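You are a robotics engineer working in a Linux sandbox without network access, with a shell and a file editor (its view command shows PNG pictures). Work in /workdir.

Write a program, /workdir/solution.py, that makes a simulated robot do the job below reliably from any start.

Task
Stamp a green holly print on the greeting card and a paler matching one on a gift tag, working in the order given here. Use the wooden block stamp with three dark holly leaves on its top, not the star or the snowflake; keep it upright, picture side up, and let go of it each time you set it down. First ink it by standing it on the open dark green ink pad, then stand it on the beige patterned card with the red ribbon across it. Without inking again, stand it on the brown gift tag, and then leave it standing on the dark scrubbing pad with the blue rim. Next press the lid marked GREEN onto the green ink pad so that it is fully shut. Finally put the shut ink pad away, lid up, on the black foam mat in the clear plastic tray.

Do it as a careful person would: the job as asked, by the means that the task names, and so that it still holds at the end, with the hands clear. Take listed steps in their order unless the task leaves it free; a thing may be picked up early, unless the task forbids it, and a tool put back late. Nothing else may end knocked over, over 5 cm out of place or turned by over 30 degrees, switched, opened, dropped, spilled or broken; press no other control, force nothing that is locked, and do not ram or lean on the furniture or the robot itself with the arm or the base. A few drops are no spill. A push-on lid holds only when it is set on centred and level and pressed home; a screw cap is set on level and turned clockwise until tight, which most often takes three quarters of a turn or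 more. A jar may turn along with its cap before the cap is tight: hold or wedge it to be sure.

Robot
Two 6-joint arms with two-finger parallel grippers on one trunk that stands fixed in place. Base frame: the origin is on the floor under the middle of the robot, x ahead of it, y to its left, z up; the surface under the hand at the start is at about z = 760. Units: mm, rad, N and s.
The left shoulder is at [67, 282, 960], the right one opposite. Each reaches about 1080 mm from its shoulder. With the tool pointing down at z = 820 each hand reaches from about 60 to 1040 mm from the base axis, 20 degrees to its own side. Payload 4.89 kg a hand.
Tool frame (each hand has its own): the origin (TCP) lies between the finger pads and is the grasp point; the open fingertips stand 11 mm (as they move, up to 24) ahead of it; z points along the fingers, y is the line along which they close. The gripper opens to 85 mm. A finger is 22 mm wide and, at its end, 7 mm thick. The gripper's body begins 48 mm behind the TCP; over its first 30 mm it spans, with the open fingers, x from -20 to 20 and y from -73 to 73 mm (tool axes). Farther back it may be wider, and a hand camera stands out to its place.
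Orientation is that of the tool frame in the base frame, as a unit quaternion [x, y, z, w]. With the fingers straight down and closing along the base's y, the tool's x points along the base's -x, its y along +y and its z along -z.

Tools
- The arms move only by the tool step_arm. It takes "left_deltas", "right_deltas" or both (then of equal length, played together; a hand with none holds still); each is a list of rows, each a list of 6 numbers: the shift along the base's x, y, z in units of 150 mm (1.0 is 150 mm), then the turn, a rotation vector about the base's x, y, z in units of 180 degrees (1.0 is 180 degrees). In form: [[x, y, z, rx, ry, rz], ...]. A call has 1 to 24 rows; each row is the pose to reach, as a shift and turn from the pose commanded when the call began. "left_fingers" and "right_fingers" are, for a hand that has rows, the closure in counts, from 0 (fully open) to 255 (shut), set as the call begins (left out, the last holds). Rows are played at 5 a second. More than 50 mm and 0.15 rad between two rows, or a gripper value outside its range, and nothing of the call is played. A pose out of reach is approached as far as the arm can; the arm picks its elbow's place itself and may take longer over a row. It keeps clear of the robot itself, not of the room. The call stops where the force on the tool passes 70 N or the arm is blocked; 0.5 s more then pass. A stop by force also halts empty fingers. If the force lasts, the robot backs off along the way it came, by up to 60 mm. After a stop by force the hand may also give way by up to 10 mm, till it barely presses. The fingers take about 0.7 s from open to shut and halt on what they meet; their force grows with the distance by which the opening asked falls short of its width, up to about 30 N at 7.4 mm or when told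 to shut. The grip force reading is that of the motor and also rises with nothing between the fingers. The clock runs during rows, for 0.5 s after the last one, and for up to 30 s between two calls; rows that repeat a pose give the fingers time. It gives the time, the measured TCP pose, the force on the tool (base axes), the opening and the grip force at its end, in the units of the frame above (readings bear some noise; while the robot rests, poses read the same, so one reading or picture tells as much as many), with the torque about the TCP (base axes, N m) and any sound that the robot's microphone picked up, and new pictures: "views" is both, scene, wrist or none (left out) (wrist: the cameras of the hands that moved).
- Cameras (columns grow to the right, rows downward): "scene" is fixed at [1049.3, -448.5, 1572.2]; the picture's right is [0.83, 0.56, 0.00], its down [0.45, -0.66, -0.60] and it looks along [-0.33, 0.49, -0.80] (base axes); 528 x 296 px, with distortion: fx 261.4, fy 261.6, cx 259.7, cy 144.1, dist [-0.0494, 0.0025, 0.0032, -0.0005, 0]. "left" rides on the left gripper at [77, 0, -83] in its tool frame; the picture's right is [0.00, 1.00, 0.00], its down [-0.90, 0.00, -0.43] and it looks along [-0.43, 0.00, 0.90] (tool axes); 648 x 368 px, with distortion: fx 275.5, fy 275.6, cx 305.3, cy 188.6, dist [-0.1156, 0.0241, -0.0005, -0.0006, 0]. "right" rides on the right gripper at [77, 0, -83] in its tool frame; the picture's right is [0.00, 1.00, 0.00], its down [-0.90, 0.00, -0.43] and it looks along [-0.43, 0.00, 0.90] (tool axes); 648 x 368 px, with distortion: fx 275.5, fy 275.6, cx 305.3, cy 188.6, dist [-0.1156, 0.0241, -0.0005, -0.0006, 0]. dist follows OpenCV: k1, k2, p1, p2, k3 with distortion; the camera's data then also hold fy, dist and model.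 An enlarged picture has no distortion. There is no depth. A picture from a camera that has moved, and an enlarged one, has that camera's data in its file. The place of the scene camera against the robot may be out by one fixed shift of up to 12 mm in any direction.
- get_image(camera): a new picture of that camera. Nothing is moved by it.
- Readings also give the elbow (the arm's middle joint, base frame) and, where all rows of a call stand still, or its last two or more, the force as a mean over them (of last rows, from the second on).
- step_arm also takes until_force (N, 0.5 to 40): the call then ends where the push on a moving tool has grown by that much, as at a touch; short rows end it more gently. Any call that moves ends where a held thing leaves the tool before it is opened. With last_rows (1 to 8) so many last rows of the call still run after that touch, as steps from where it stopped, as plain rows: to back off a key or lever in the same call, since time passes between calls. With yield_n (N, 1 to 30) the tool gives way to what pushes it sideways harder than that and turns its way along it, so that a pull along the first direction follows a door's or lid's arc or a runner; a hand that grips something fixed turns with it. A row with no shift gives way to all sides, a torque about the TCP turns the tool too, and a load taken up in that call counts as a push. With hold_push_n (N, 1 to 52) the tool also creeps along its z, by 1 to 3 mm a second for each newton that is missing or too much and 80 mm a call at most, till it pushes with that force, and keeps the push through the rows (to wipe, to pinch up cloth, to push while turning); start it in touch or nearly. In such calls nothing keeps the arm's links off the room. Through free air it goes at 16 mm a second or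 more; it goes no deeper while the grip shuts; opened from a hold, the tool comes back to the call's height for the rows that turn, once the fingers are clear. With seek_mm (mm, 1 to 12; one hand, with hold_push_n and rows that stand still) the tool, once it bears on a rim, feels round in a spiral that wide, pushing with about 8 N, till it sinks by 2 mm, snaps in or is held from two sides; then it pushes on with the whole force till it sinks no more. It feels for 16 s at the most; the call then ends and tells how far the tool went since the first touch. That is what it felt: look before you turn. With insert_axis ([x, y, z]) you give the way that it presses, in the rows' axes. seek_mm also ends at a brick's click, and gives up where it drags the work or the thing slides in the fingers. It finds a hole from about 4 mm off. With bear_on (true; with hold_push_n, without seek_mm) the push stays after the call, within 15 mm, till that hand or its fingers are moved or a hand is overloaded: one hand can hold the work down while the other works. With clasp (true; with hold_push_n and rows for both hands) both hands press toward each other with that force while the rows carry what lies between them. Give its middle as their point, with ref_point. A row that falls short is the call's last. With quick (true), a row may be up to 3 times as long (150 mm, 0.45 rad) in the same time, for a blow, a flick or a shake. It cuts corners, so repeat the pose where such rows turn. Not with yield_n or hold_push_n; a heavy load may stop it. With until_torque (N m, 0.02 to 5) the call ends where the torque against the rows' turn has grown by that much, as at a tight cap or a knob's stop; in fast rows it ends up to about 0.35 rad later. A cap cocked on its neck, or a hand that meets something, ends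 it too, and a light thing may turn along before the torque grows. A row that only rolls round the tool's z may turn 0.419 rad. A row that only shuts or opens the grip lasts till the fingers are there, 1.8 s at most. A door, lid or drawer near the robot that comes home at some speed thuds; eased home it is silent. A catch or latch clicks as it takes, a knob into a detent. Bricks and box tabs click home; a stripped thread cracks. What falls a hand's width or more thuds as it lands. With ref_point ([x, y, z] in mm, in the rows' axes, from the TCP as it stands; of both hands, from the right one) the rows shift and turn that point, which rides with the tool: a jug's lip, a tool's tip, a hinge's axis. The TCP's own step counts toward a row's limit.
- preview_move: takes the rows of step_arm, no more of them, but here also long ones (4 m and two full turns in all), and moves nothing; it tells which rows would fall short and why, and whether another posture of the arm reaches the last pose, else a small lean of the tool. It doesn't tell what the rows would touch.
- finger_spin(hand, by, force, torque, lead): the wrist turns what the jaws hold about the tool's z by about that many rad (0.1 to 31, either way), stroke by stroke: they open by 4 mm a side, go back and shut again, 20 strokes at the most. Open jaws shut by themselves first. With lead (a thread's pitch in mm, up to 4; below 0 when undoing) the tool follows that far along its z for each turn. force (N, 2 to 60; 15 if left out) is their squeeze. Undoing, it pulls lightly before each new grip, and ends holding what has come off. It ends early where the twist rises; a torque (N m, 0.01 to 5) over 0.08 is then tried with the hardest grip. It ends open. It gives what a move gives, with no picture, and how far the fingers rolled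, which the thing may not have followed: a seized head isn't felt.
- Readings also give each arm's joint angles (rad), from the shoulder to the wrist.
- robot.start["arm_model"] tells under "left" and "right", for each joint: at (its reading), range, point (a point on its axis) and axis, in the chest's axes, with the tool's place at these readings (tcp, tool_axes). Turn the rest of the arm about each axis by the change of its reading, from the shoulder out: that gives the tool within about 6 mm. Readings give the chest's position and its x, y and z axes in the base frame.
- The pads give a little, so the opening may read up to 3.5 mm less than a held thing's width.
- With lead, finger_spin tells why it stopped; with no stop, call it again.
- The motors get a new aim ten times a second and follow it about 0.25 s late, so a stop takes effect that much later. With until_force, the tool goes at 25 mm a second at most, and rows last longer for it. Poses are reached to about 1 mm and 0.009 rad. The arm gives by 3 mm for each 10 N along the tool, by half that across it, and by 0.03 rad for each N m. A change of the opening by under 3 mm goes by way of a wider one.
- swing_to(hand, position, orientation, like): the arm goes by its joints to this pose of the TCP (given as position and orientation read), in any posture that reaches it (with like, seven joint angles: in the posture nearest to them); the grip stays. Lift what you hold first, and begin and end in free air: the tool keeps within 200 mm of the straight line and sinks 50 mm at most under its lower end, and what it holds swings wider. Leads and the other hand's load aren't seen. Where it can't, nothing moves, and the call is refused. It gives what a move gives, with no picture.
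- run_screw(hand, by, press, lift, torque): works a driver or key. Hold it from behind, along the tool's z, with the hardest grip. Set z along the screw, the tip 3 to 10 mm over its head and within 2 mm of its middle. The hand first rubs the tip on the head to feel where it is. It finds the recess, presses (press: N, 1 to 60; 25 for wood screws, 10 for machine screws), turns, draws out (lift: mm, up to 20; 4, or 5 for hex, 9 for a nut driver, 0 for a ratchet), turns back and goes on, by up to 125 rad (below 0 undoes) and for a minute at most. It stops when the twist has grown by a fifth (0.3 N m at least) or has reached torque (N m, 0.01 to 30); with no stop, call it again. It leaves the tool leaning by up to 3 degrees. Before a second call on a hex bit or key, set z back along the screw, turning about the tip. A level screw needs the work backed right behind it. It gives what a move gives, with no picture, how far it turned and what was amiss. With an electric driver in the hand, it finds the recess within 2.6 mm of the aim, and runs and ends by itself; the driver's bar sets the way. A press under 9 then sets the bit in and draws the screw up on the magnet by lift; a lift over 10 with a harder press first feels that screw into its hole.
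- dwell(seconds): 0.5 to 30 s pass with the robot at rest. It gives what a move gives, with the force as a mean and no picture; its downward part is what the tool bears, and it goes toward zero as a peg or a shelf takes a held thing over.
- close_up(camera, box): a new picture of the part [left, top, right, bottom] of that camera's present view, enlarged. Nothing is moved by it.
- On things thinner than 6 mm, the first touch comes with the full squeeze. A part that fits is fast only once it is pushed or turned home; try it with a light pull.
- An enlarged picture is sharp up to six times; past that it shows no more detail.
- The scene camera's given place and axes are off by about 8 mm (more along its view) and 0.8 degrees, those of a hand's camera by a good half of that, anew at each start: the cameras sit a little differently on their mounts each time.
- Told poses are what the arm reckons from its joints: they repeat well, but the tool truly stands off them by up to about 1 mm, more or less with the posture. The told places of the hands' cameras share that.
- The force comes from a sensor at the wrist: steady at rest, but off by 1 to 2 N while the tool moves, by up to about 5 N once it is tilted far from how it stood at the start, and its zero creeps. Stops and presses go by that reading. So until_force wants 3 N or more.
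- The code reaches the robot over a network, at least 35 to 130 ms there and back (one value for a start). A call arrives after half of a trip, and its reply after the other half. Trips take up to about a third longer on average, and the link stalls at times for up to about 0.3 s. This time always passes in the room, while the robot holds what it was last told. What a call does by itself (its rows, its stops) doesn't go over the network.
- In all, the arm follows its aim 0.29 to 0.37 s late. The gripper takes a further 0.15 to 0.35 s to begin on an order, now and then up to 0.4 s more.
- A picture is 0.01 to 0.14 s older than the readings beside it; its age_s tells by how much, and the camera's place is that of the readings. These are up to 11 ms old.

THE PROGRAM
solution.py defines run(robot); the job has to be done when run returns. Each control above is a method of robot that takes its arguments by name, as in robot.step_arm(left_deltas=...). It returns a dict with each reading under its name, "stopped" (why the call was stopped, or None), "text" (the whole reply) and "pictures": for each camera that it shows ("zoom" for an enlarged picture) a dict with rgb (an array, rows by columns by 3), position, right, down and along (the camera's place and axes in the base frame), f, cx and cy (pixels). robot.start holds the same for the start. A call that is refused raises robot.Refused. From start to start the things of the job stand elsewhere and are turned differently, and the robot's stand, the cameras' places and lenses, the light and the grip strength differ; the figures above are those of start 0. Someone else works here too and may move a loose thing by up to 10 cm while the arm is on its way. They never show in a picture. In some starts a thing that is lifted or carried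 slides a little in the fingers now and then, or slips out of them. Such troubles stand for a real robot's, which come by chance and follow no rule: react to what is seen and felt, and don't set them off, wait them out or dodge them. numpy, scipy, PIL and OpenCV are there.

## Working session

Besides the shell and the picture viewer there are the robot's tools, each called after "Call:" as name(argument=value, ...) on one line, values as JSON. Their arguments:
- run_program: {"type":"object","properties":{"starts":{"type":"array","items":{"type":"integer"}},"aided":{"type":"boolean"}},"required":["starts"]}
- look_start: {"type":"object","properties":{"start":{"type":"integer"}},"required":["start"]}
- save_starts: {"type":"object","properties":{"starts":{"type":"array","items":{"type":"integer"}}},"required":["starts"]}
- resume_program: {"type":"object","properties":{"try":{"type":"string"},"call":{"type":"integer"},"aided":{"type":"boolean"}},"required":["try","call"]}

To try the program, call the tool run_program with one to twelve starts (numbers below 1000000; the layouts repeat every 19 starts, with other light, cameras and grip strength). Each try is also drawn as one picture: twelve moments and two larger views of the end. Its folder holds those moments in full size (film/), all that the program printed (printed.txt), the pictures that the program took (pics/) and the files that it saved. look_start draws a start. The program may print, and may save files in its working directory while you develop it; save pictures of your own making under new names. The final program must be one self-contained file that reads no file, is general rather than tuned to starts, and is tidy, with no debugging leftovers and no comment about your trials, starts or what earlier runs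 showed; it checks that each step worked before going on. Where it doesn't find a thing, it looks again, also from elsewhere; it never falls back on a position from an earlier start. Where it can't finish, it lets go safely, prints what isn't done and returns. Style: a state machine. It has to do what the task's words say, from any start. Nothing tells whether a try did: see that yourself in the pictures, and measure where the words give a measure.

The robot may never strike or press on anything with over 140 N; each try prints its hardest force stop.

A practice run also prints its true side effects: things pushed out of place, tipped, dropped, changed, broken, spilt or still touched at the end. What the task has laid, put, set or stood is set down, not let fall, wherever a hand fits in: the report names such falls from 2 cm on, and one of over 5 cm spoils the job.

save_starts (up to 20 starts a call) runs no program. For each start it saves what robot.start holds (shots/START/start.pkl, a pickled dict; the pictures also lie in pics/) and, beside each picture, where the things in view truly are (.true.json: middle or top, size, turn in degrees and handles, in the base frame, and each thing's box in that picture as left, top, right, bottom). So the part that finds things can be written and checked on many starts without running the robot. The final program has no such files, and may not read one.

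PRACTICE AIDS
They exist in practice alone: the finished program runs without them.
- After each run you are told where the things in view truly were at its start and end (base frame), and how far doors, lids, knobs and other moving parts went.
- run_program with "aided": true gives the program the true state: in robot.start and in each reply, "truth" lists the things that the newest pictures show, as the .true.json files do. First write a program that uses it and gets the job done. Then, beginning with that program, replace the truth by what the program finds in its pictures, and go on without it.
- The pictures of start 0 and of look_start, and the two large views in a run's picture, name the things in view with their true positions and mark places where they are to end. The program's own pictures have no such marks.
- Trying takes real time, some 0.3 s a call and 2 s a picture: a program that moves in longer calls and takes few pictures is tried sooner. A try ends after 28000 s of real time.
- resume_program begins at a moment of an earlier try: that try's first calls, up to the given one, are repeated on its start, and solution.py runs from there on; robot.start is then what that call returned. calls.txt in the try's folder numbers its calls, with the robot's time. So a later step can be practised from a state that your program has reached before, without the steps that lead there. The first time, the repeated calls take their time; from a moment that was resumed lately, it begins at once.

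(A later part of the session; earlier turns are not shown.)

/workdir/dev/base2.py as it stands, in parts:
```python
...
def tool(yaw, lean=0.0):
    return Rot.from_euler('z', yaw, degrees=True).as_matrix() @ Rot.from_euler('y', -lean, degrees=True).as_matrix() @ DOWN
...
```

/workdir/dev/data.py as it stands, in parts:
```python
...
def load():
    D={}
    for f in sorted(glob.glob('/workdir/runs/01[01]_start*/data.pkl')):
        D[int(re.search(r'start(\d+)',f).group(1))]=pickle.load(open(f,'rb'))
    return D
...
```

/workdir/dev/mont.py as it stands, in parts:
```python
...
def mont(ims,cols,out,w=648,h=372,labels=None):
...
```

View /workdir/view/m.png

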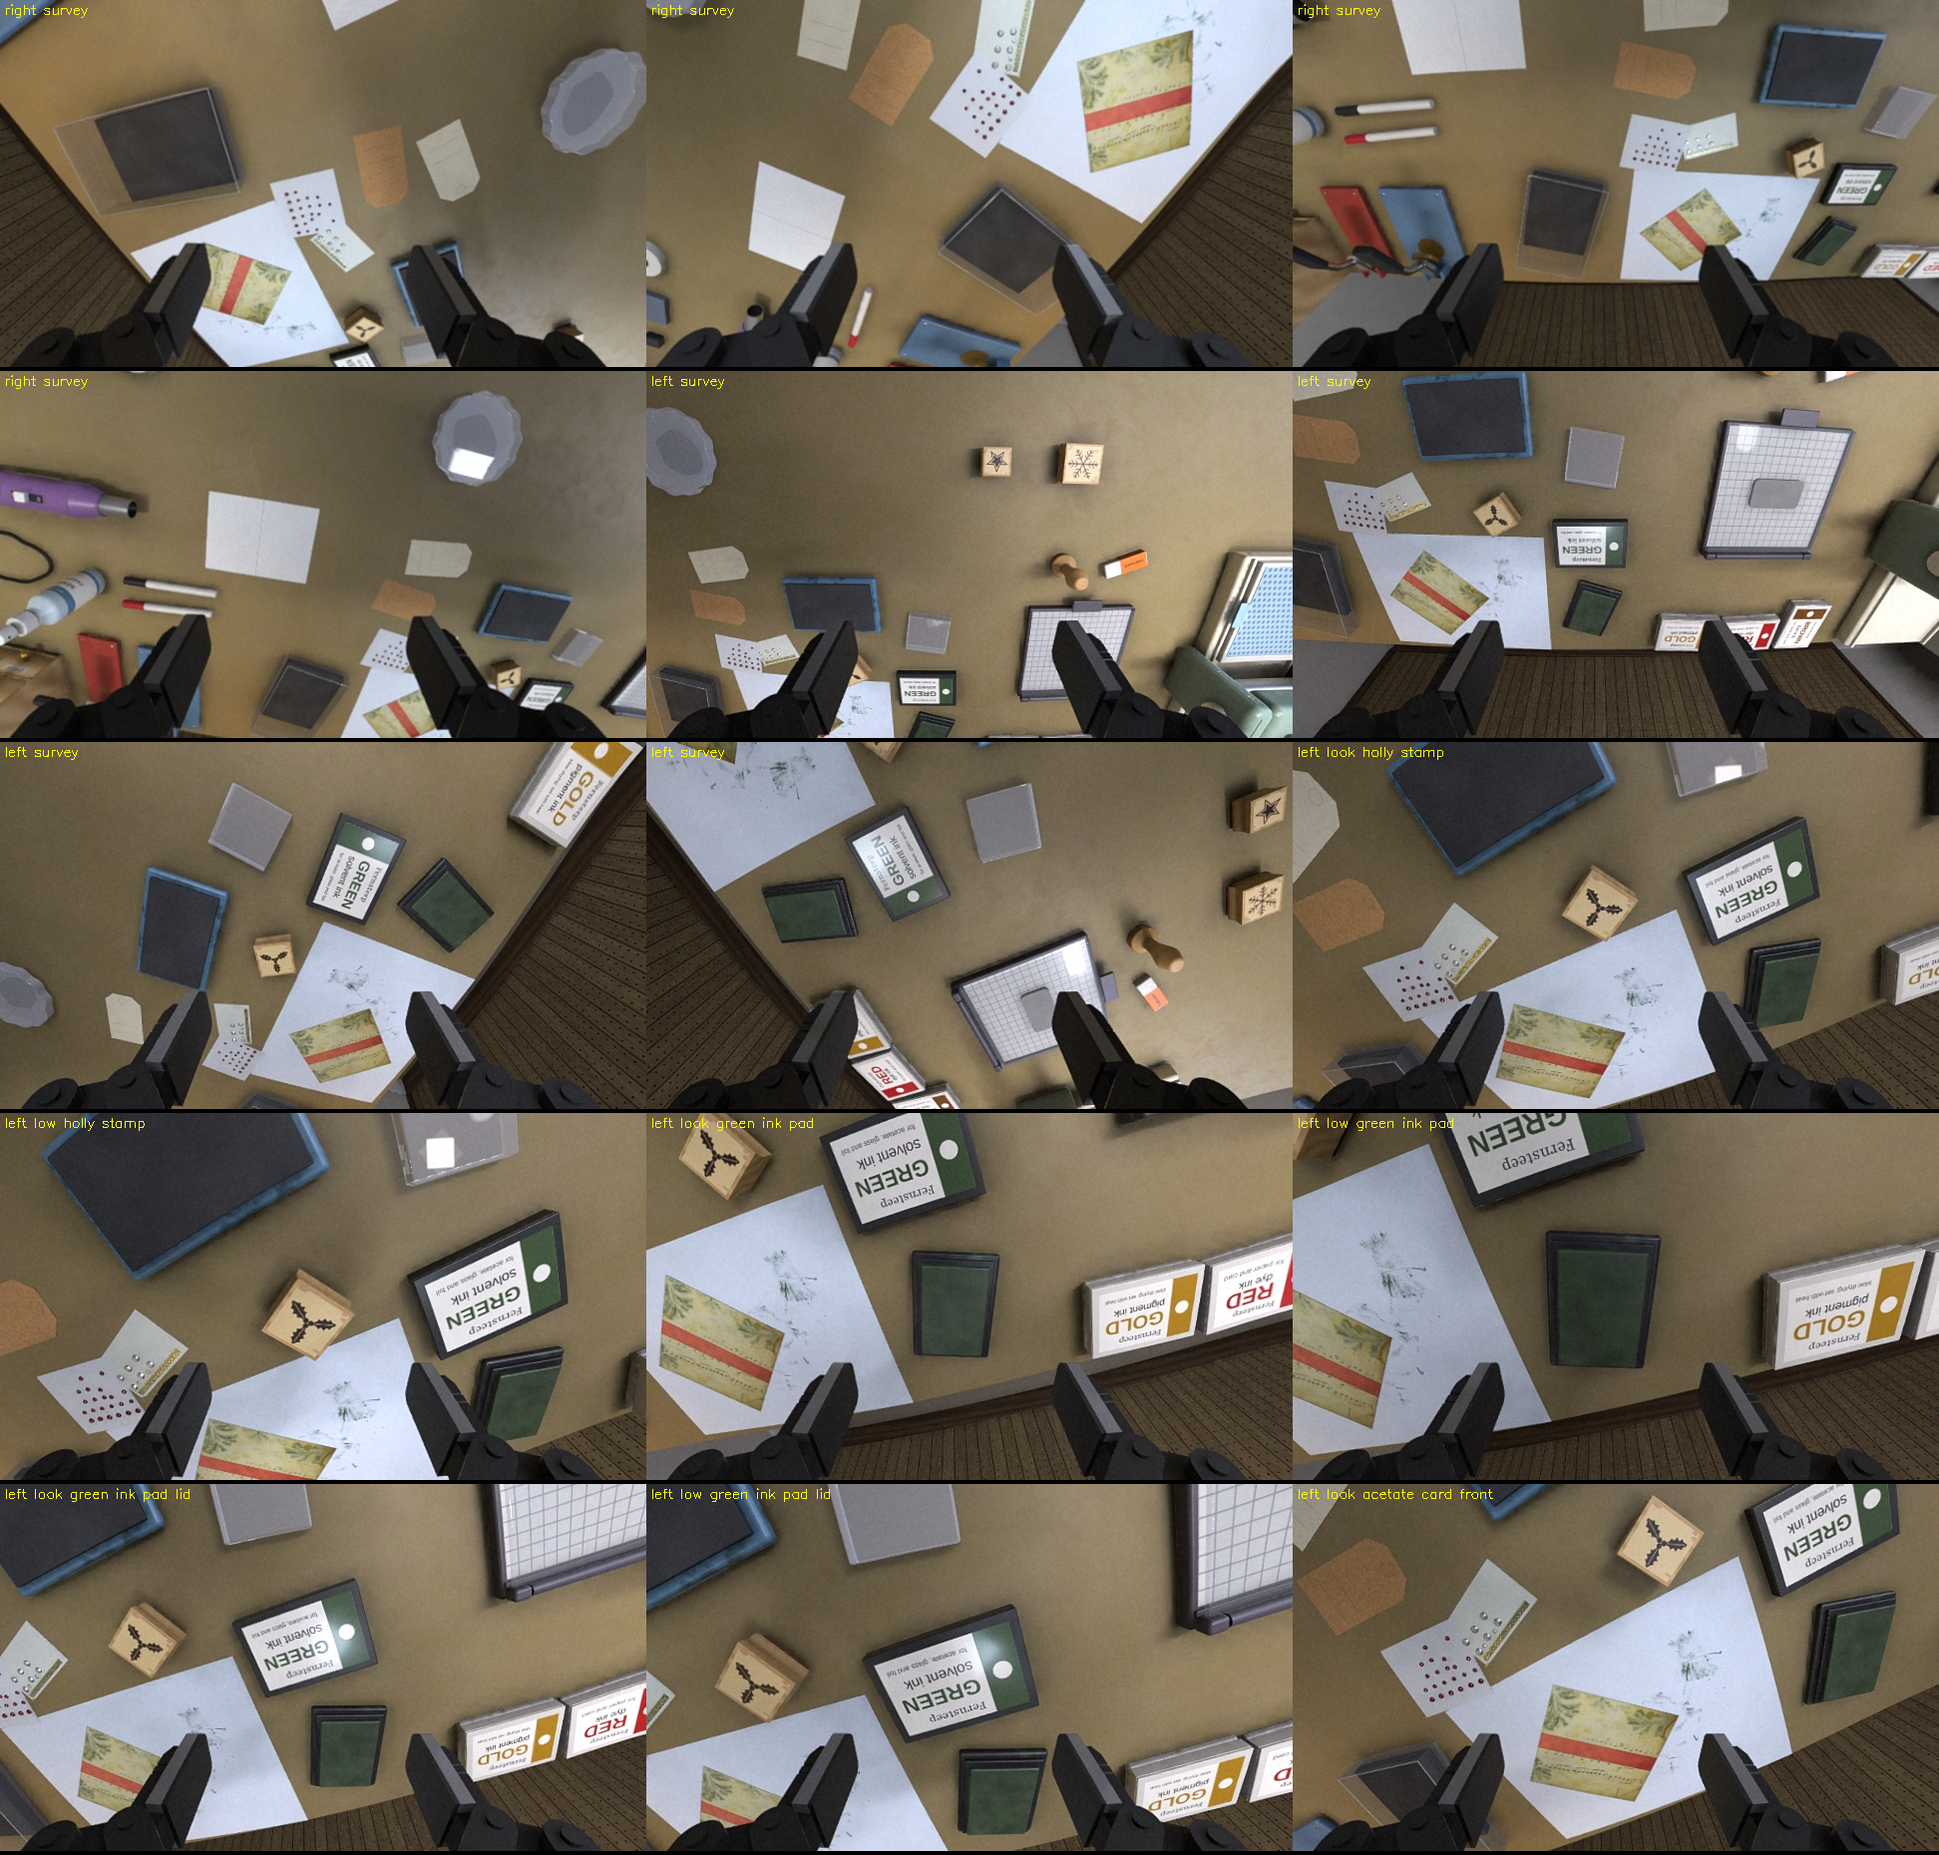

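```bash
cd /workdir; cat > dev/cam.py <<'E'
import itertools

import cv2
import numpy as np
from scipy.optimize import least_squares
from scipy.spatial.transform import Rotation

TABLE = 760.0


# ---------------------------------------------------------------- geometry

def frame(position=(0, 0, 0), rotation=np.eye(3)):
    """A 4 x 4 pose."""
    pose = np.eye(4)
    pose[:3, :3], pose[:3, 3] = rotation, position
    return pose


def turn(axis, degrees):
    return frame(rotation=Rotation.from_euler(axis, degrees, degrees=True).as_matrix())


def twist(change):
    """The pose for a shift (mm) followed by a rotation vector (degrees)."""
    return frame(change[:3], Rotation.from_rotvec(change[3:], degrees=True).as_matrix())


def flat_pose(x, y, z, yaw):
    return frame((x, y, z)) @ turn("z", yaw)


def apply(pose, points):
    return np.asarray(points, float) @ pose[:3, :3].T + pose[:3, 3]


def fingertip(opening):
    """How far the fingertips stand ahead of the TCP."""
    return np.interp(opening, [20, 40, 56.5, 68.5, 76.4, 85.3], [23.6, 22.1, 19.4, 16.6, 14.0, 10.6])


def box(xs, ys, zs):
    return np.array(list(itertools.product(xs, ys, zs)), float)


def finger_solids(opening):
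    """Convex solids in the tool frame that enclose the fingers."""
    gap, tip = opening / 2, fingertip(opening)
    solids = []
    for side in (1, -1):
        pad = np.vstack([box((-13, 13), (gap - 2, gap + 10), (tip + 2,)),
                         box((-13, 13), (gap - 2, gap + 20), (tip - 8, tip - 42))])
        link = np.vstack([box((-21, 21), (gap - 2, gap + 30), (tip - 38,)),
                          box((-21, 21), (gap / 2 - 8, 78), (-42, -58))])
        solids += [pad * (1, side, 1), link * (1, side, 1)]
    return solids


# ---------------------------------------------------------------- pictures

class View:
    """A picture of a hand camera, with the geometry that maps it to the base frame."""

    def __init__(self, picture, tool, solids, mount):
        self.rgb = picture["rgb"]
        self.tool = tool
        axes = np.column_stack([picture["right"], picture["down"], picture["along"]])
        self.told = frame(picture["position"], Rotation.from_matrix(axes).as_matrix())
        self.camera = self.told @ twist(mount)
        self.focal = np.array([picture["f"], picture.get("fy", picture["f"])])
        self.middle = np.array([picture["cx"], picture["cy"]])
        self.distortion = picture.get("dist", np.zeros(5))
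        self.clear = np.full(self.rgb.shape[:2], 255, np.uint8)
        for solid in solids:
            outline = cv2.convexHull(self.project(apply(tool, solid)).clip(-9000, 9000).astype(np.int32))
            cv2.fillConvexPoly(self.clear, outline, 0)

    def project(self, points):
        """Pixels of points in the base frame."""
        local = (points - self.camera[:3, 3]) @ self.camera[:3, :3]
        depth = np.maximum(local[..., 2], 1.0)
        x, y = local[..., 0] / depth, local[..., 1] / depth
        k1, k2, p1, p2 = self.distortion[:4]
        r2 = x * x + y * y
        gain = 1 + k1 * r2 + k2 * r2 * r2
        bent = np.stack([x * gain + 2 * p1 * x * y + p2 * (r2 + 2 * x * x),
                         y * gain + 2 * p2 * x * y + p1 * (r2 + 2 * y * y)], -1)
        return bent * self.focal + self.middle

    def sample(self, points):
        """Colours at a two-dimensional array of points, and whether each is in clear view."""
        pixels = self.project(points).clip(-9000, 9000).astype(np.float32)
        colours = cv2.remap(self.rgb, pixels, None, cv2.INTER_LINEAR, borderMode=cv2.BORDER_REPLICATE)
        return colours, cv2.remap(self.clear, pixels, None, cv2.INTER_NEAREST) > 0


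def grid(half_x, half_y, step):
    """Points of the plane z = 0; x runs along the columns and y along the rows."""
    xs, ys = (np.arange(-round(half / step), round(half / step) + 1) * step for half in (half_x, half_y))
    return np.dstack([*np.meshgrid(xs, ys), np.zeros((len(ys), len(xs)))])


def calibrate(views):
    """The camera's offset on its mount that makes overlapping views of the table agree."""
    centre = np.mean([view.tool[:3, 3] for view in views], axis=0)
    points = grid(350, 400, 1.0) + (centre[0], centre[1], TABLE)
    maps = []
    for view in views:
        colours, seen = view.sample(points)
        seen &= np.linalg.norm(points - view.camera[:3, 3], axis=2) < 1.6 * (view.camera[2, 3] - TABLE)
        grey = np.log(colours.astype(np.float32).mean(axis=2) + 20)
        detail = cv2.GaussianBlur(grey, (0, 0), 1.0) - cv2.GaussianBlur(grey, (0, 0), 6.0)
        maps.append((np.clip(128 + 250 * detail, 0, 255).astype(np.uint8),
                     cv2.erode(seen.astype(np.uint8), np.ones((21, 21), np.uint8))))
    pairs = []
    for first, second in itertools.combinations(range(len(views)), 2):
        (image, seen), (other, also_seen) = maps[first], maps[second]
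        corners = cv2.goodFeaturesToTrack(image, 150, 0.01, 8, mask=seen & also_seen, blockSize=7)
        if corners is None:
            continue
        there, found, _ = cv2.calcOpticalFlowPyrLK(image, other, corners, None, winSize=(17, 17), maxLevel=2)
        back, returned, _ = cv2.calcOpticalFlowPyrLK(other, image, there, None, winSize=(17, 17), maxLevel=2)
        good = ((found & returned)[:, 0] > 0) & (np.linalg.norm(back - corners, axis=2)[:, 0] < 0.4)
        pair = []
        for view, spots in ((views[first], corners), (views[second], there)):
            spots = np.pad(spots[good, 0], ((0, 0), (0, 1))) + points[0, 0]
            pair.append((view.told, apply(np.linalg.inv(view.camera), spots)))
        pairs.append(pair)

    def on_table(camera, rays):
        rays = rays @ camera[:3, :3].T
        return camera[:2, 3] + rays[:, :2] * ((TABLE + 0.4 - camera[2, 3]) / rays[:, 2:])

    def misfit(mount):
        gaps = [on_table(a @ twist(mount), rays_a) - on_table(b @ twist(mount), rays_b)
                for (a, rays_a), (b, rays_b) in pairs]
        return np.vstack(gaps)

    spread = np.array([4, 4, 4, 0.4, 0.4, 0.4])
    mount = np.zeros(6)
    for scale in (6, 3, 1.5, 1, 0.7, 0.7):
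        weights = 1 / (1 + (np.linalg.norm(misfit(mount), axis=1, keepdims=True) / scale) ** 2)
        mount = least_squares(lambda m: np.r_[(misfit(m) * weights).ravel() / scale / 3, m / spread], mount).x
    global DBG
    DBG = misfit(mount)
    return mount
E
cat > dev/t_cal.py <<'E'
import sys,time; sys.path.insert(0,'dev')
import cam; from cam import *; from data import *; from mont import mont
np.set_printoptions(precision=2,suppress=True,linewidth=160)
D=load(); M={}
def mk(e,m=np.zeros(6),k='pic'): return View(e[k],frame(*e['pose']),finger_solids(e['width']),m)
for s,d in D.items():
    for side,es in (('right',d[:4]),('left',d[4:8])):
        t=time.time(); m=calibrate([mk(e) for e in es]); r=np.linalg.norm(cam.DBG,axis=1)
        m2=calibrate([mk(e,m) for e in es]); M[s,side]=m2
        line=f'{s} {side} {m} {m2-m} n {len(r)} in {(r<1).sum()} {time.time()-t:.1f}'
        if side=='left':
            m3=calibrate([mk(e,m) for e in d[4:20] if not e['tag'].startswith('low')]); line+=f' all {m3-m2}'
        print(line, d[0]['pic']['f'])
pickle.dump(M,open('dev/mounts.pkl','wb'))
ims=[]
for s in (28,25,31):
    for i in (0,5,9):
        e=D[s][i]; v=mk(e,M[s,e['side']]); im=v.rgb[:,:,::-1].copy()
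        cs,_=cv2.findContours(255-v.clear,cv2.RETR_LIST,cv2.CHAIN_APPROX_NONE); cv2.drawContours(im,cs,-1,(0,255,0),1)
        for sd in (1,-1):
            for x in (11,-11):
                u=v.project(apply(v.tool,[x,sd*e['width']/2,fingertip(e['width'])])); cv2.circle(im,tuple(np.round(u).astype(int).tolist()),1,(0,0,255),-1)
        ims.append(im[200:])
mont(ims,3,'view/m.png',h=170)
E
python3 dev/t_cal.py
```

```text
19 right [ 1.13 -0.82  2.45 -0.01  0.26  0.21] [-0.02  0.15 -0.05  0.03  0.01 -0.  ] n 160 in 44 0.7 275.5
19 left [-1.38 -4.48 -3.05  0.04  0.08  0.35] [-0.2  -0.13 -0.12  0.01  0.02 -0.01] n 369 in 69 0.6 all [-0.16 -3.01  2.76 -0.21 -0.02  0.11] 275.5
5 right [-2.66 -3.39 -1.09  0.2  -0.36 -0.13] [-0.02  0.09 -0.05  0.02  0.   -0.  ] n 246 in 217 0.6 275.5
5 left [-3.87 -3.11 -0.67  0.14  0.04  0.05] [-0.1   0.58  0.2   0.04  0.    0.07] n 346 in 63 0.6 all [-0.17  0.76  1.08  0.09 -0.09  0.33] 275.5
20 right [-0.34  1.78 -2.5  -0.31  0.14  0.  ] [-0.15 -0.14 -0.58 -0.04  0.04 -0.03] n 266 in 177 0.7 275.5
20 left [-2.86 -3.36 -3.4  -0.05 -0.03 -0.28] [-0.12 -0.31 -0.19 -0.01  0.03 -0.07] n 352 in 44 0.6 all [ 0.24 -3.64  1.76 -0.35  0.   -0.24] 275.5
21 right [-2.15  0.03  0.31 -0.36  0.03  0.22] [-0.01  0.03 -0.54 -0.01  0.    0.01] n 204 in 144 0.6 275.5
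21 left [-1.19 -0.14  2.77 -0.03  0.1  -0.07] [-0.15 -0.21  0.61  0.01  0.02  0.04] n 398 in 34 0.6 all [ 0.2  -3.65  4.34 -0.74  0.03 -0.41] 275.5
22 right [-0.59  2.12 -0.56  0.14  0.28  0.06] [-0.    0.02  0.04  0.    0.   -0.  ] n 259 in 221 0.6 275.5
22 left [ 0.01 -5.56 -2.52 -0.03  0.3  -0.11] [ 0.24 -0.3   0.2  -0.   -0.04  0.  ] n 348 in 92 0.6 all [ 0.36 -4.35  3.39 -0.31 -0.05 -0.08] 275.5
23 right [-5.8  -1.76  3.6   0.34 -0.06  0.14] [-0.05  0.08  0.12  0.02  0.01 -0.01] n 189 in 156 0.6 275.5
23 left [2.09 2.28 3.22 0.1  0.35 0.04] [ 0.37  0.69 -0.08  0.07 -0.03 -0.  ] n 376 in 57 0.6 all [ 1.75  1.63 -2.05  0.14 -0.22  0.05] 275.5
25 right [ 0.16  1.34 -1.19 -0.17  0.15  0.01] [ 0.02  0.02  0.7   0.02 -0.01 -0.02] n 215 in 152 0.7 275.5
25 left [ 0.51 -0.86  2.32  0.12  0.14 -0.  ] [ 0.03  0.13  0.19  0.01  0.   -0.02] n 380 in 112 0.6 all [-0.52 -0.14  0.08 -0.02  0.05  0.09] 275.5
26 right [ 2.74  2.    1.66 -0.46 -0.17 -0.45] [ 0.14  0.09  0.14  0.02 -0.04  0.04] n 307 in 223 0.6 275.5
26 left [-0.   -2.11  3.97  0.1  -0.02 -0.11] [-0.01 -0.26  0.04 -0.03 -0.   -0.  ] n 199 in 49 0.6 all [ 1.91 -4.42 -3.74  0.19 -0.5  -0.18] 275.5
27 right [ 4.35 -3.93 -1.27  0.46 -0.29 -0.55] [ 0.07 -0.09 -0.11 -0.02 -0.01 -0.01] n 265 in 219 0.7 275.5
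27 left [ 1.21  0.65  0.17 -0.12  0.11  0.  ] [-0.03  0.01  0.32  0.02  0.    0.  ] n 300 in 50 0.6 all [-0.13 -2.95  7.93 -0.14  0.01 -0.04] 275.5
28 right [-0.58 -1.06  2.29  0.13 -0.28 -0.27] [-0.   -0.01  0.1   0.    0.   -0.01] n 277 in 196 0.6 275.5
28 left [-1.75 -3.25 -0.49  0.34  0.07  0.02] [-0.17 -0.24  0.1  -0.02  0.02  0.  ] n 291 in 53 0.6 all [-0.35  0.33  4.05  0.16  0.14 -0.19] 275.5
29 right [ 1.59 -3.29  2.47  0.17 -0.4  -0.38] [ 0.01 -0.01 -0.15 -0.   -0.    0.01] n 255 in 189 0.6 275.5
29 left [-0.55  4.    7.8  -0.03 -0.14 -0.17] [ 0.29  0.14  0.17  0.   -0.01  0.01] n 359 in 124 0.6 all [ 1.47 -1.12  0.77 -0.18 -0.19 -0.14] 275.5
30 right [-2.99  1.79 -1.25  0.36  0.18  0.01] [-0.06 -0.    0.1   0.    0.01 -0.01] n 305 in 224 0.6 275.5
30 left [-0.34 -0.33  0.65  0.14  0.   -0.18] [-0.03  0.06 -0.12  0.    0.01 -0.  ] n 353 in 57 0.6 all [-0.13 -0.26  1.37 -0.25  0.02 -0.09] 275.5
31 right [-1.82  0.39 -0.72  0.02  0.13  0.18] [-0.    0.01 -0.22 -0.    0.    0.01] n 283 in 214 0.6 275.5
31 left [-2.56 -1.08  2.28  0.25  0.22 -0.45] [ 0.11  0.17 -0.04  0.03 -0.02 -0.  ] n 418 in 181 0.6 all [-0.   -1.24  1.32 -0.17  0.01  0.02] 275.5
32 right [ 3.06  1.2   3.23 -0.14 -0.03 -0.24] [-0.    0.01  0.01  0.    0.   -0.  ] n 411 in 384 0.6 275.5
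32 left [-1.13  0.72  2.15 -0.02 -0.07  0.04] [-0.12 -0.05 -0.19 -0.    0.   -0.01] n 274 in 21 0.6 all [4.58 1.58 6.07 0.03 0.07 0.11] 275.5
```

View /workdir/view/m.png

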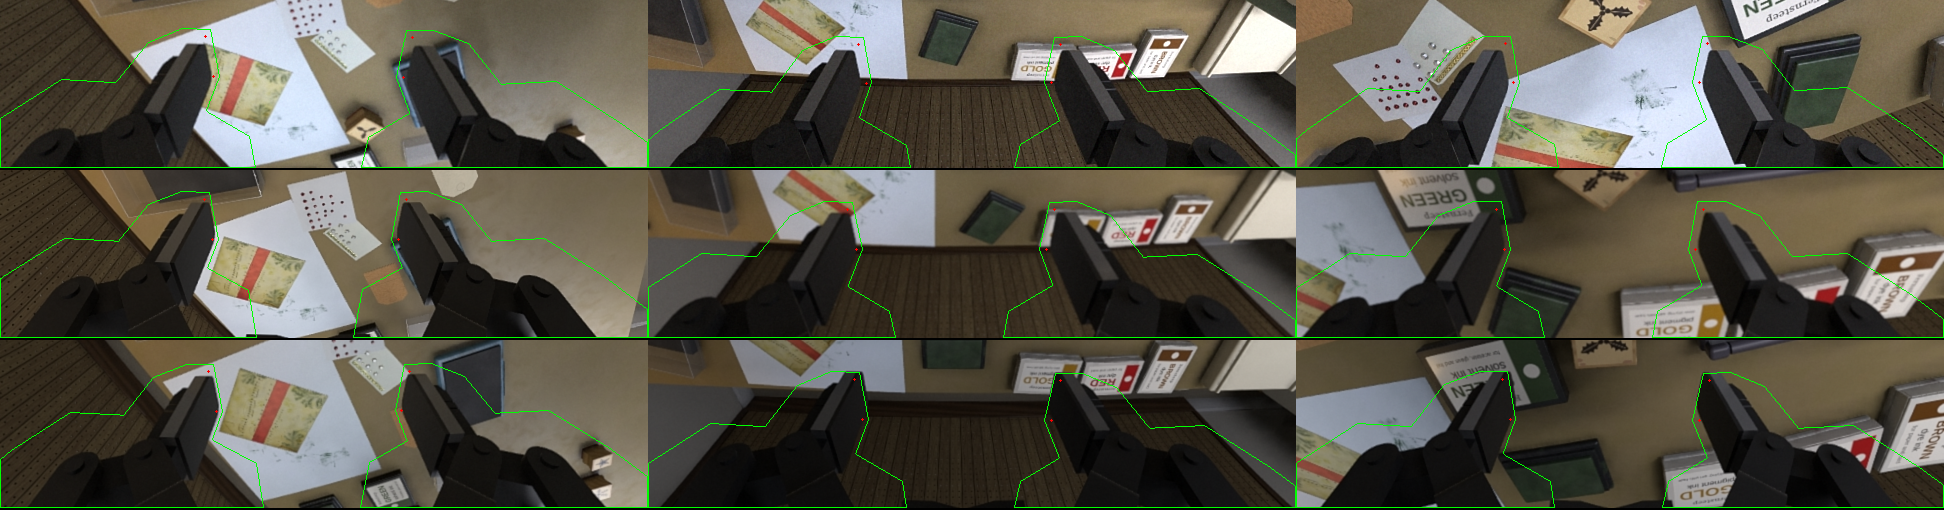

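```bash
cd /workdir; cat > dev/t_dim.py <<'E'
import sys; sys.path.insert(0,'dev')
from cam import *; from data import *; from mont import mont
import ortho
D=load(); M=pickle.load(open('dev/mounts.pkl','rb'))
def mk(e,m=np.zeros(6),k='pic'): return View(e[k],frame(*e['pose']),[],m)
ims=[]
s=25; d=D[s]
for kind,half,z in [('stamp',24,784),('pad',56,775.5),('lid',56,772),('card',70,761),('tag',52,760.4),('scrubber',74,775)]:
    n=NAMES[kind]; e=[e for e in d if e['tag']=='look '+n][0]; t=e['truth'][n]
    v=mk(e,M[s,e['side']],'zoom'); res=half/300
    c,_=v.sample(apply(flat_pose(*t['centre'][:2],z,t['yaw']),grid(half,half,res)))
    if kind=='pad': c=(255*(c/255.)**0.6).astype(np.uint8)
    ims.append(ortho.grid(c,half,half,res,5 if kind=='stamp' else 10)); print(kind,t)
mont(ims,3,'view/m.png',w=601,h=601)
E
python3 dev/t_dim.py
```

```text
stamp {'name': 'holly stamp', 'centre': [794.0, 319.0, 772.0], 'size': [40.0, 40.0, 24.0], 'yaw': 42.0, 'tilt': 0, 'foot_top_z': [760.0, 784.0]}
pad {'name': 'green ink pad', 'centre': [943.0, 233.0, 768.0], 'size': [96.0, 68.0, 16.0], 'yaw': -29.0, 'tilt': 0, 'foot_top_z': [760.0, 775.0]}
lid {'name': 'green ink pad lid', 'centre': [800.0, 210.0, 766.0], 'size': [96.0, 68.0, 12.0], 'yaw': -90.0, 'tilt': 0, 'foot_top_z': [760.0, 772.0]}
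card {'name': 'acetate card front', 'centre': [895.0, -32.0, 761.0], 'size': [118.0, 122.0, 1.0], 'yaw': -137.0, 'tilt': 0, 'foot_top_z': [760.0, 761.0]}
tag {'name': 'kraft gift tag', 'centre': [720.0, 80.0, 760.0], 'size': [50.0, 90.0, 0.0], 'yaw': 0.0, 'tilt': 0, 'foot_top_z': [760.0, 760.0]}
scrubber {'name': 'stamp scrubbing pad', 'centre': [641.0, 53.0, 767.0], 'size': [136.0, 88.0, 15.0], 'yaw': 96.0, 'tilt': 0, 'foot_top_z': [760.0, 775.0]}
```

View /workdir/view/m.png

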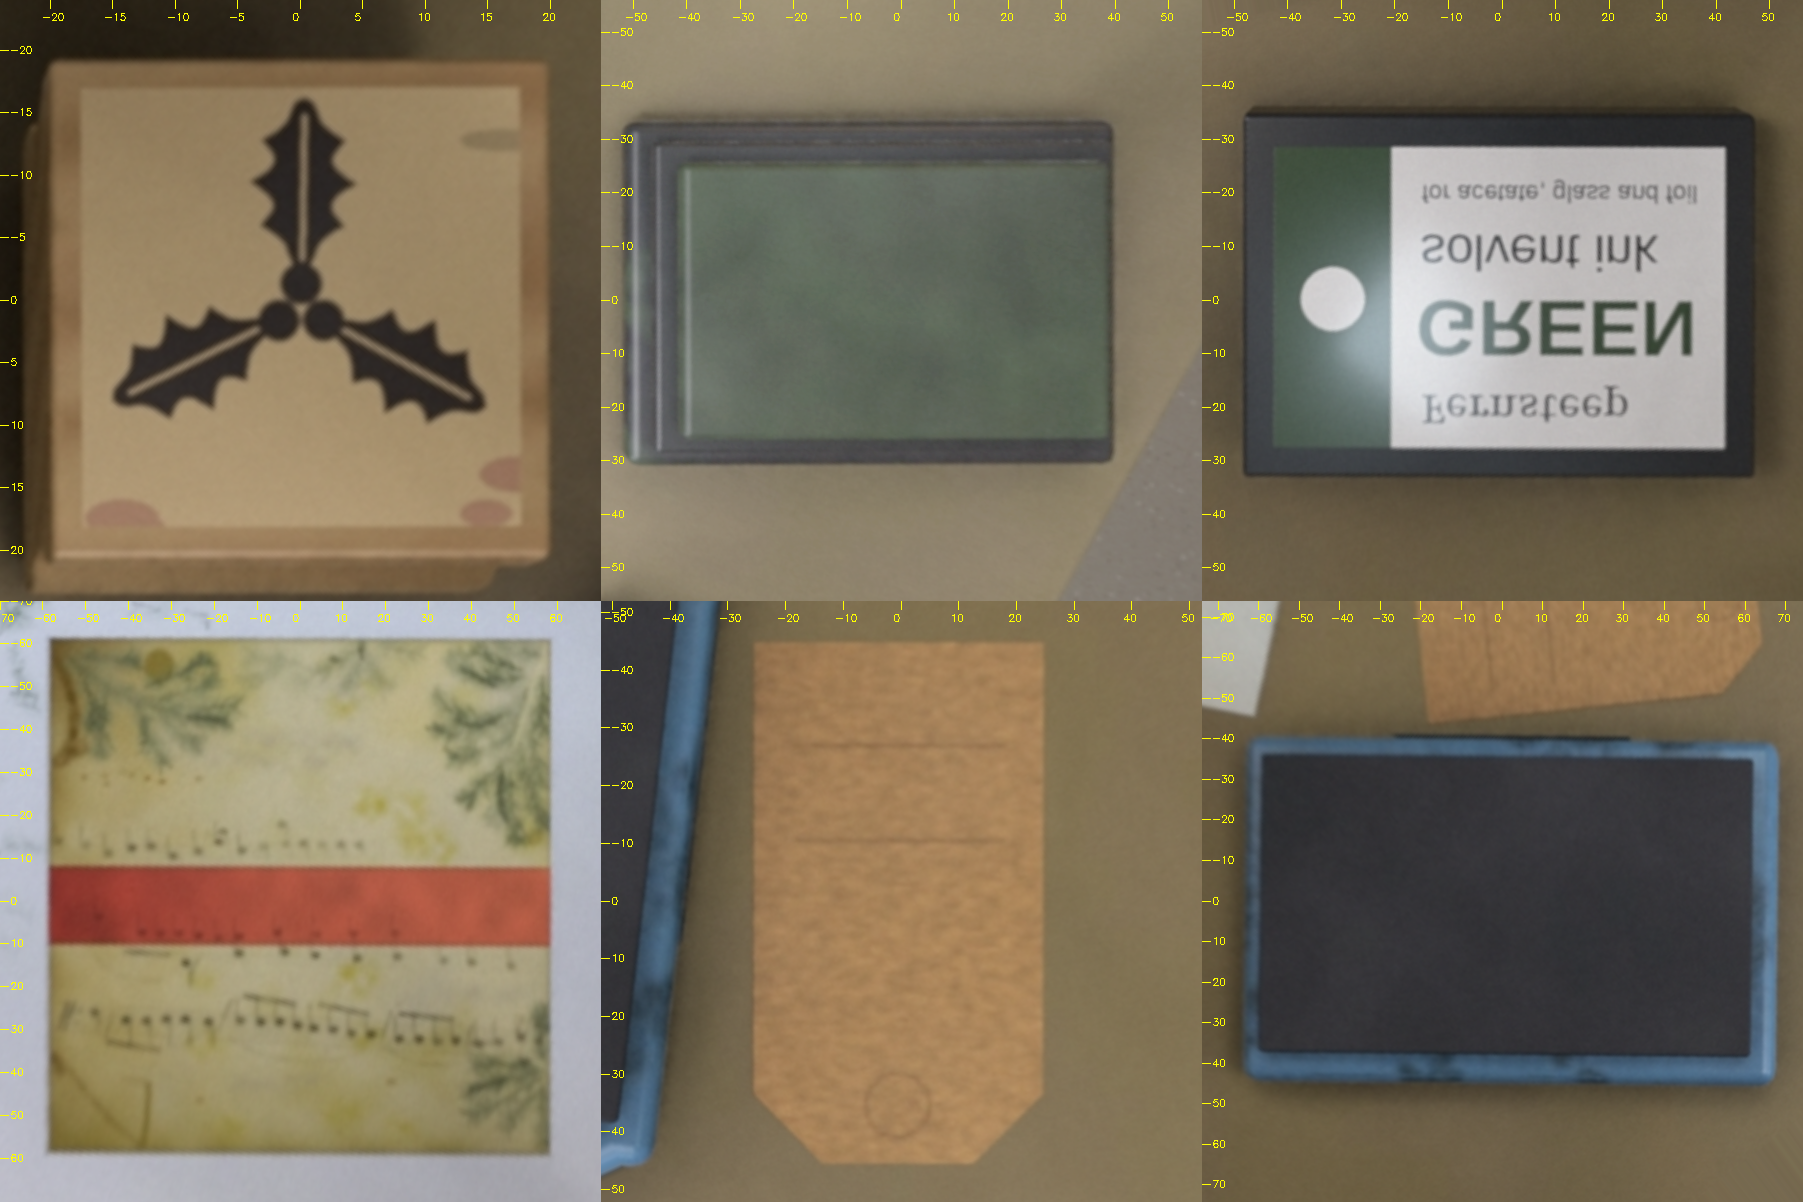

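```bash
cd /workdir; cat > dev/t_col.py <<'E'
import sys; sys.path.insert(0,'dev')
from cam import *; from data import *
np.set_printoptions(precision=2,suppress=True,linewidth=160)
D=load(); M=pickle.load(open('dev/mounts.pkl','rb'))
def mk(e,m=np.zeros(6),k='pic'): return View(e[k],frame(*e['pose']),finger_solids(e['width']),m)
def feat(c):
    l=np.log(c.astype(np.float32)+8); return np.stack([l.mean(-1),l[...,0]-l[...,1],l[...,2]-l[...,1]],-1)
def rect(x0,x1,y0,y1): return np.array([(x,y,0) for x in np.linspace(x0,x1,7) for y in np.linspace(y0,y1,7)])
R=[('stamp','cream',784,rect(-6,6,9,13)),('stamp','leaf',784,rect(-1.5,1.5,-11,-6)),('pad','felt',775.5,rect(-30,30,-18,18)),('lid','white',772,rect(-10,35,-24,24)),('lid','band',772,rect(-38,-25,10,24)),('lid','black',772,rect(-40,40,30,32)),
('card','ribbon',761,rect(-50,50,-3,6)),('card','beige',761,rect(-40,30,-40,-15)),('card','beige2',761,rect(-50,50,15,50)),('tag','kraft',760,rect(-18,18,-35,30)),('tag','out',760,rect(30,36,-35,30)),('scrubber','dark',775,rect(-50,50,-28,28)),('scrubber','blue',772,rect(-50,50,39,42)),('mat','dark',776,rect(-38,38,-50,50))]
S={r[:2]:[] for r in R}; T=[]
for s,d in D.items():
    ref={}
    for side,es in (('right',d[:4]),('left',d[4:8])):
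        px=[]
        for e in es:
            c,ok=mk(e).sample(grid(250,300,8)+(620,0,760)); px.append(feat(c)[ok])
        ref[side]=np.median(np.vstack(px),0); T.append(ref[side])
    for e in d:
        for kind,name,z,P in R:
            t=d[-1]['truth'][NAMES[kind]]
            for k in ('pic','zoom'):
                if k not in e: continue
                v=mk(e,M[s,e['side']],k); W=apply(flat_pose(*t['centre'][:2],z,t['yaw']),P)
                dist=np.linalg.norm(W[0]-v.camera[:3,3])
                if dist>1.7*(v.camera[2,3]-z): continue
                c,ok=v.sample(W[None])
                if ok.mean()>0.95: S[kind,name].append(np.median(feat(c)[0],0)-ref[e['side']])
print('table',np.percentile(T,[0,50,100],axis=0).T.ravel())
for k,v in S.items():
    q=np.percentile(v,[2,16,50,84,98],axis=0).T; print('%-20s'%' '.join(k),len(v),q[0],q[1],q[2])
E
python3 dev/t_col.py
```

```text
table [ 4.33  4.61  4.76  0.06  0.1   0.14 -0.29 -0.23 -0.19]
stamp cream          128 [0.04 0.3  0.5  0.65 0.73] [-0.    0.    0.02  0.04  0.06] [-0.06 -0.02  0.    0.04  0.08]
stamp leaf           146 [-0.87 -0.53  0.    0.49  0.7 ] [-0.03  0.    0.02  0.05  0.07] [-0.02  0.01  0.04  0.12  0.2 ]
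pad felt             127 [-0.76 -0.63 -0.54 -0.44 -0.35] [-0.27 -0.27 -0.26 -0.25 -0.24] [0.02 0.04 0.06 0.09 0.12]
lid white            166 [0.46 0.57 0.68 0.77 0.83] [-0.12 -0.11 -0.1  -0.1  -0.09] [0.21 0.25 0.25 0.26 0.27]
lid band             168 [-0.66 -0.48 -0.3   0.15  0.43] [-0.35 -0.33 -0.3  -0.25 -0.21] [-0.08 -0.06  0.05  0.21  0.26]
lid black            158 [-0.88 -0.72 -0.3  -0.09  0.72] [-0.15 -0.13 -0.09 -0.01  0.  ] [-0.03  0.03  0.21  0.28  0.3 ]
card ribbon          133 [-0.19 -0.03  0.06  0.19  0.3 ] [0.2  0.49 0.53 0.56 0.58] [0.   0.02 0.03 0.07 0.09]
card beige           141 [0.18 0.35 0.46 0.54 0.64] [-0.08 -0.07 -0.07 -0.06 -0.06] [-0.03 -0.01 -0.    0.01  0.02]
card beige2          97 [0.23 0.27 0.36 0.45 0.5 ] [-0.06 -0.05 -0.05 -0.04 -0.04] [-0.09 -0.08 -0.06 -0.04 -0.03]
tag kraft            140 [-0.07  0.04  0.15  0.24  0.34] [0.12 0.13 0.14 0.15 0.16] [-0.13 -0.11 -0.09 -0.08 -0.08]
tag out              153 [-0.21 -0.09 -0.    0.1   0.22] [-0.01 -0.    0.    0.01  0.08] [-0.09 -0.06 -0.04 -0.01  0.02]
scrubber dark        110 [-0.85 -0.7  -0.59 -0.51 -0.4 ] [-0.12 -0.11 -0.1  -0.1  -0.09] [0.27 0.31 0.32 0.33 0.33]
scrubber blue        116 [-0.64 -0.43 -0.19 -0.01  0.1 ] [-0.42 -0.39 -0.26 -0.01  0.01] [-0.04  0.    0.36  0.46  0.47]
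mat dark             106 [-0.77 -0.71 -0.62 -0.55 -0.47] [-0.04 -0.04 -0.03 -0.03 -0.03] [0.16 0.16 0.17 0.18 0.2 ]
```

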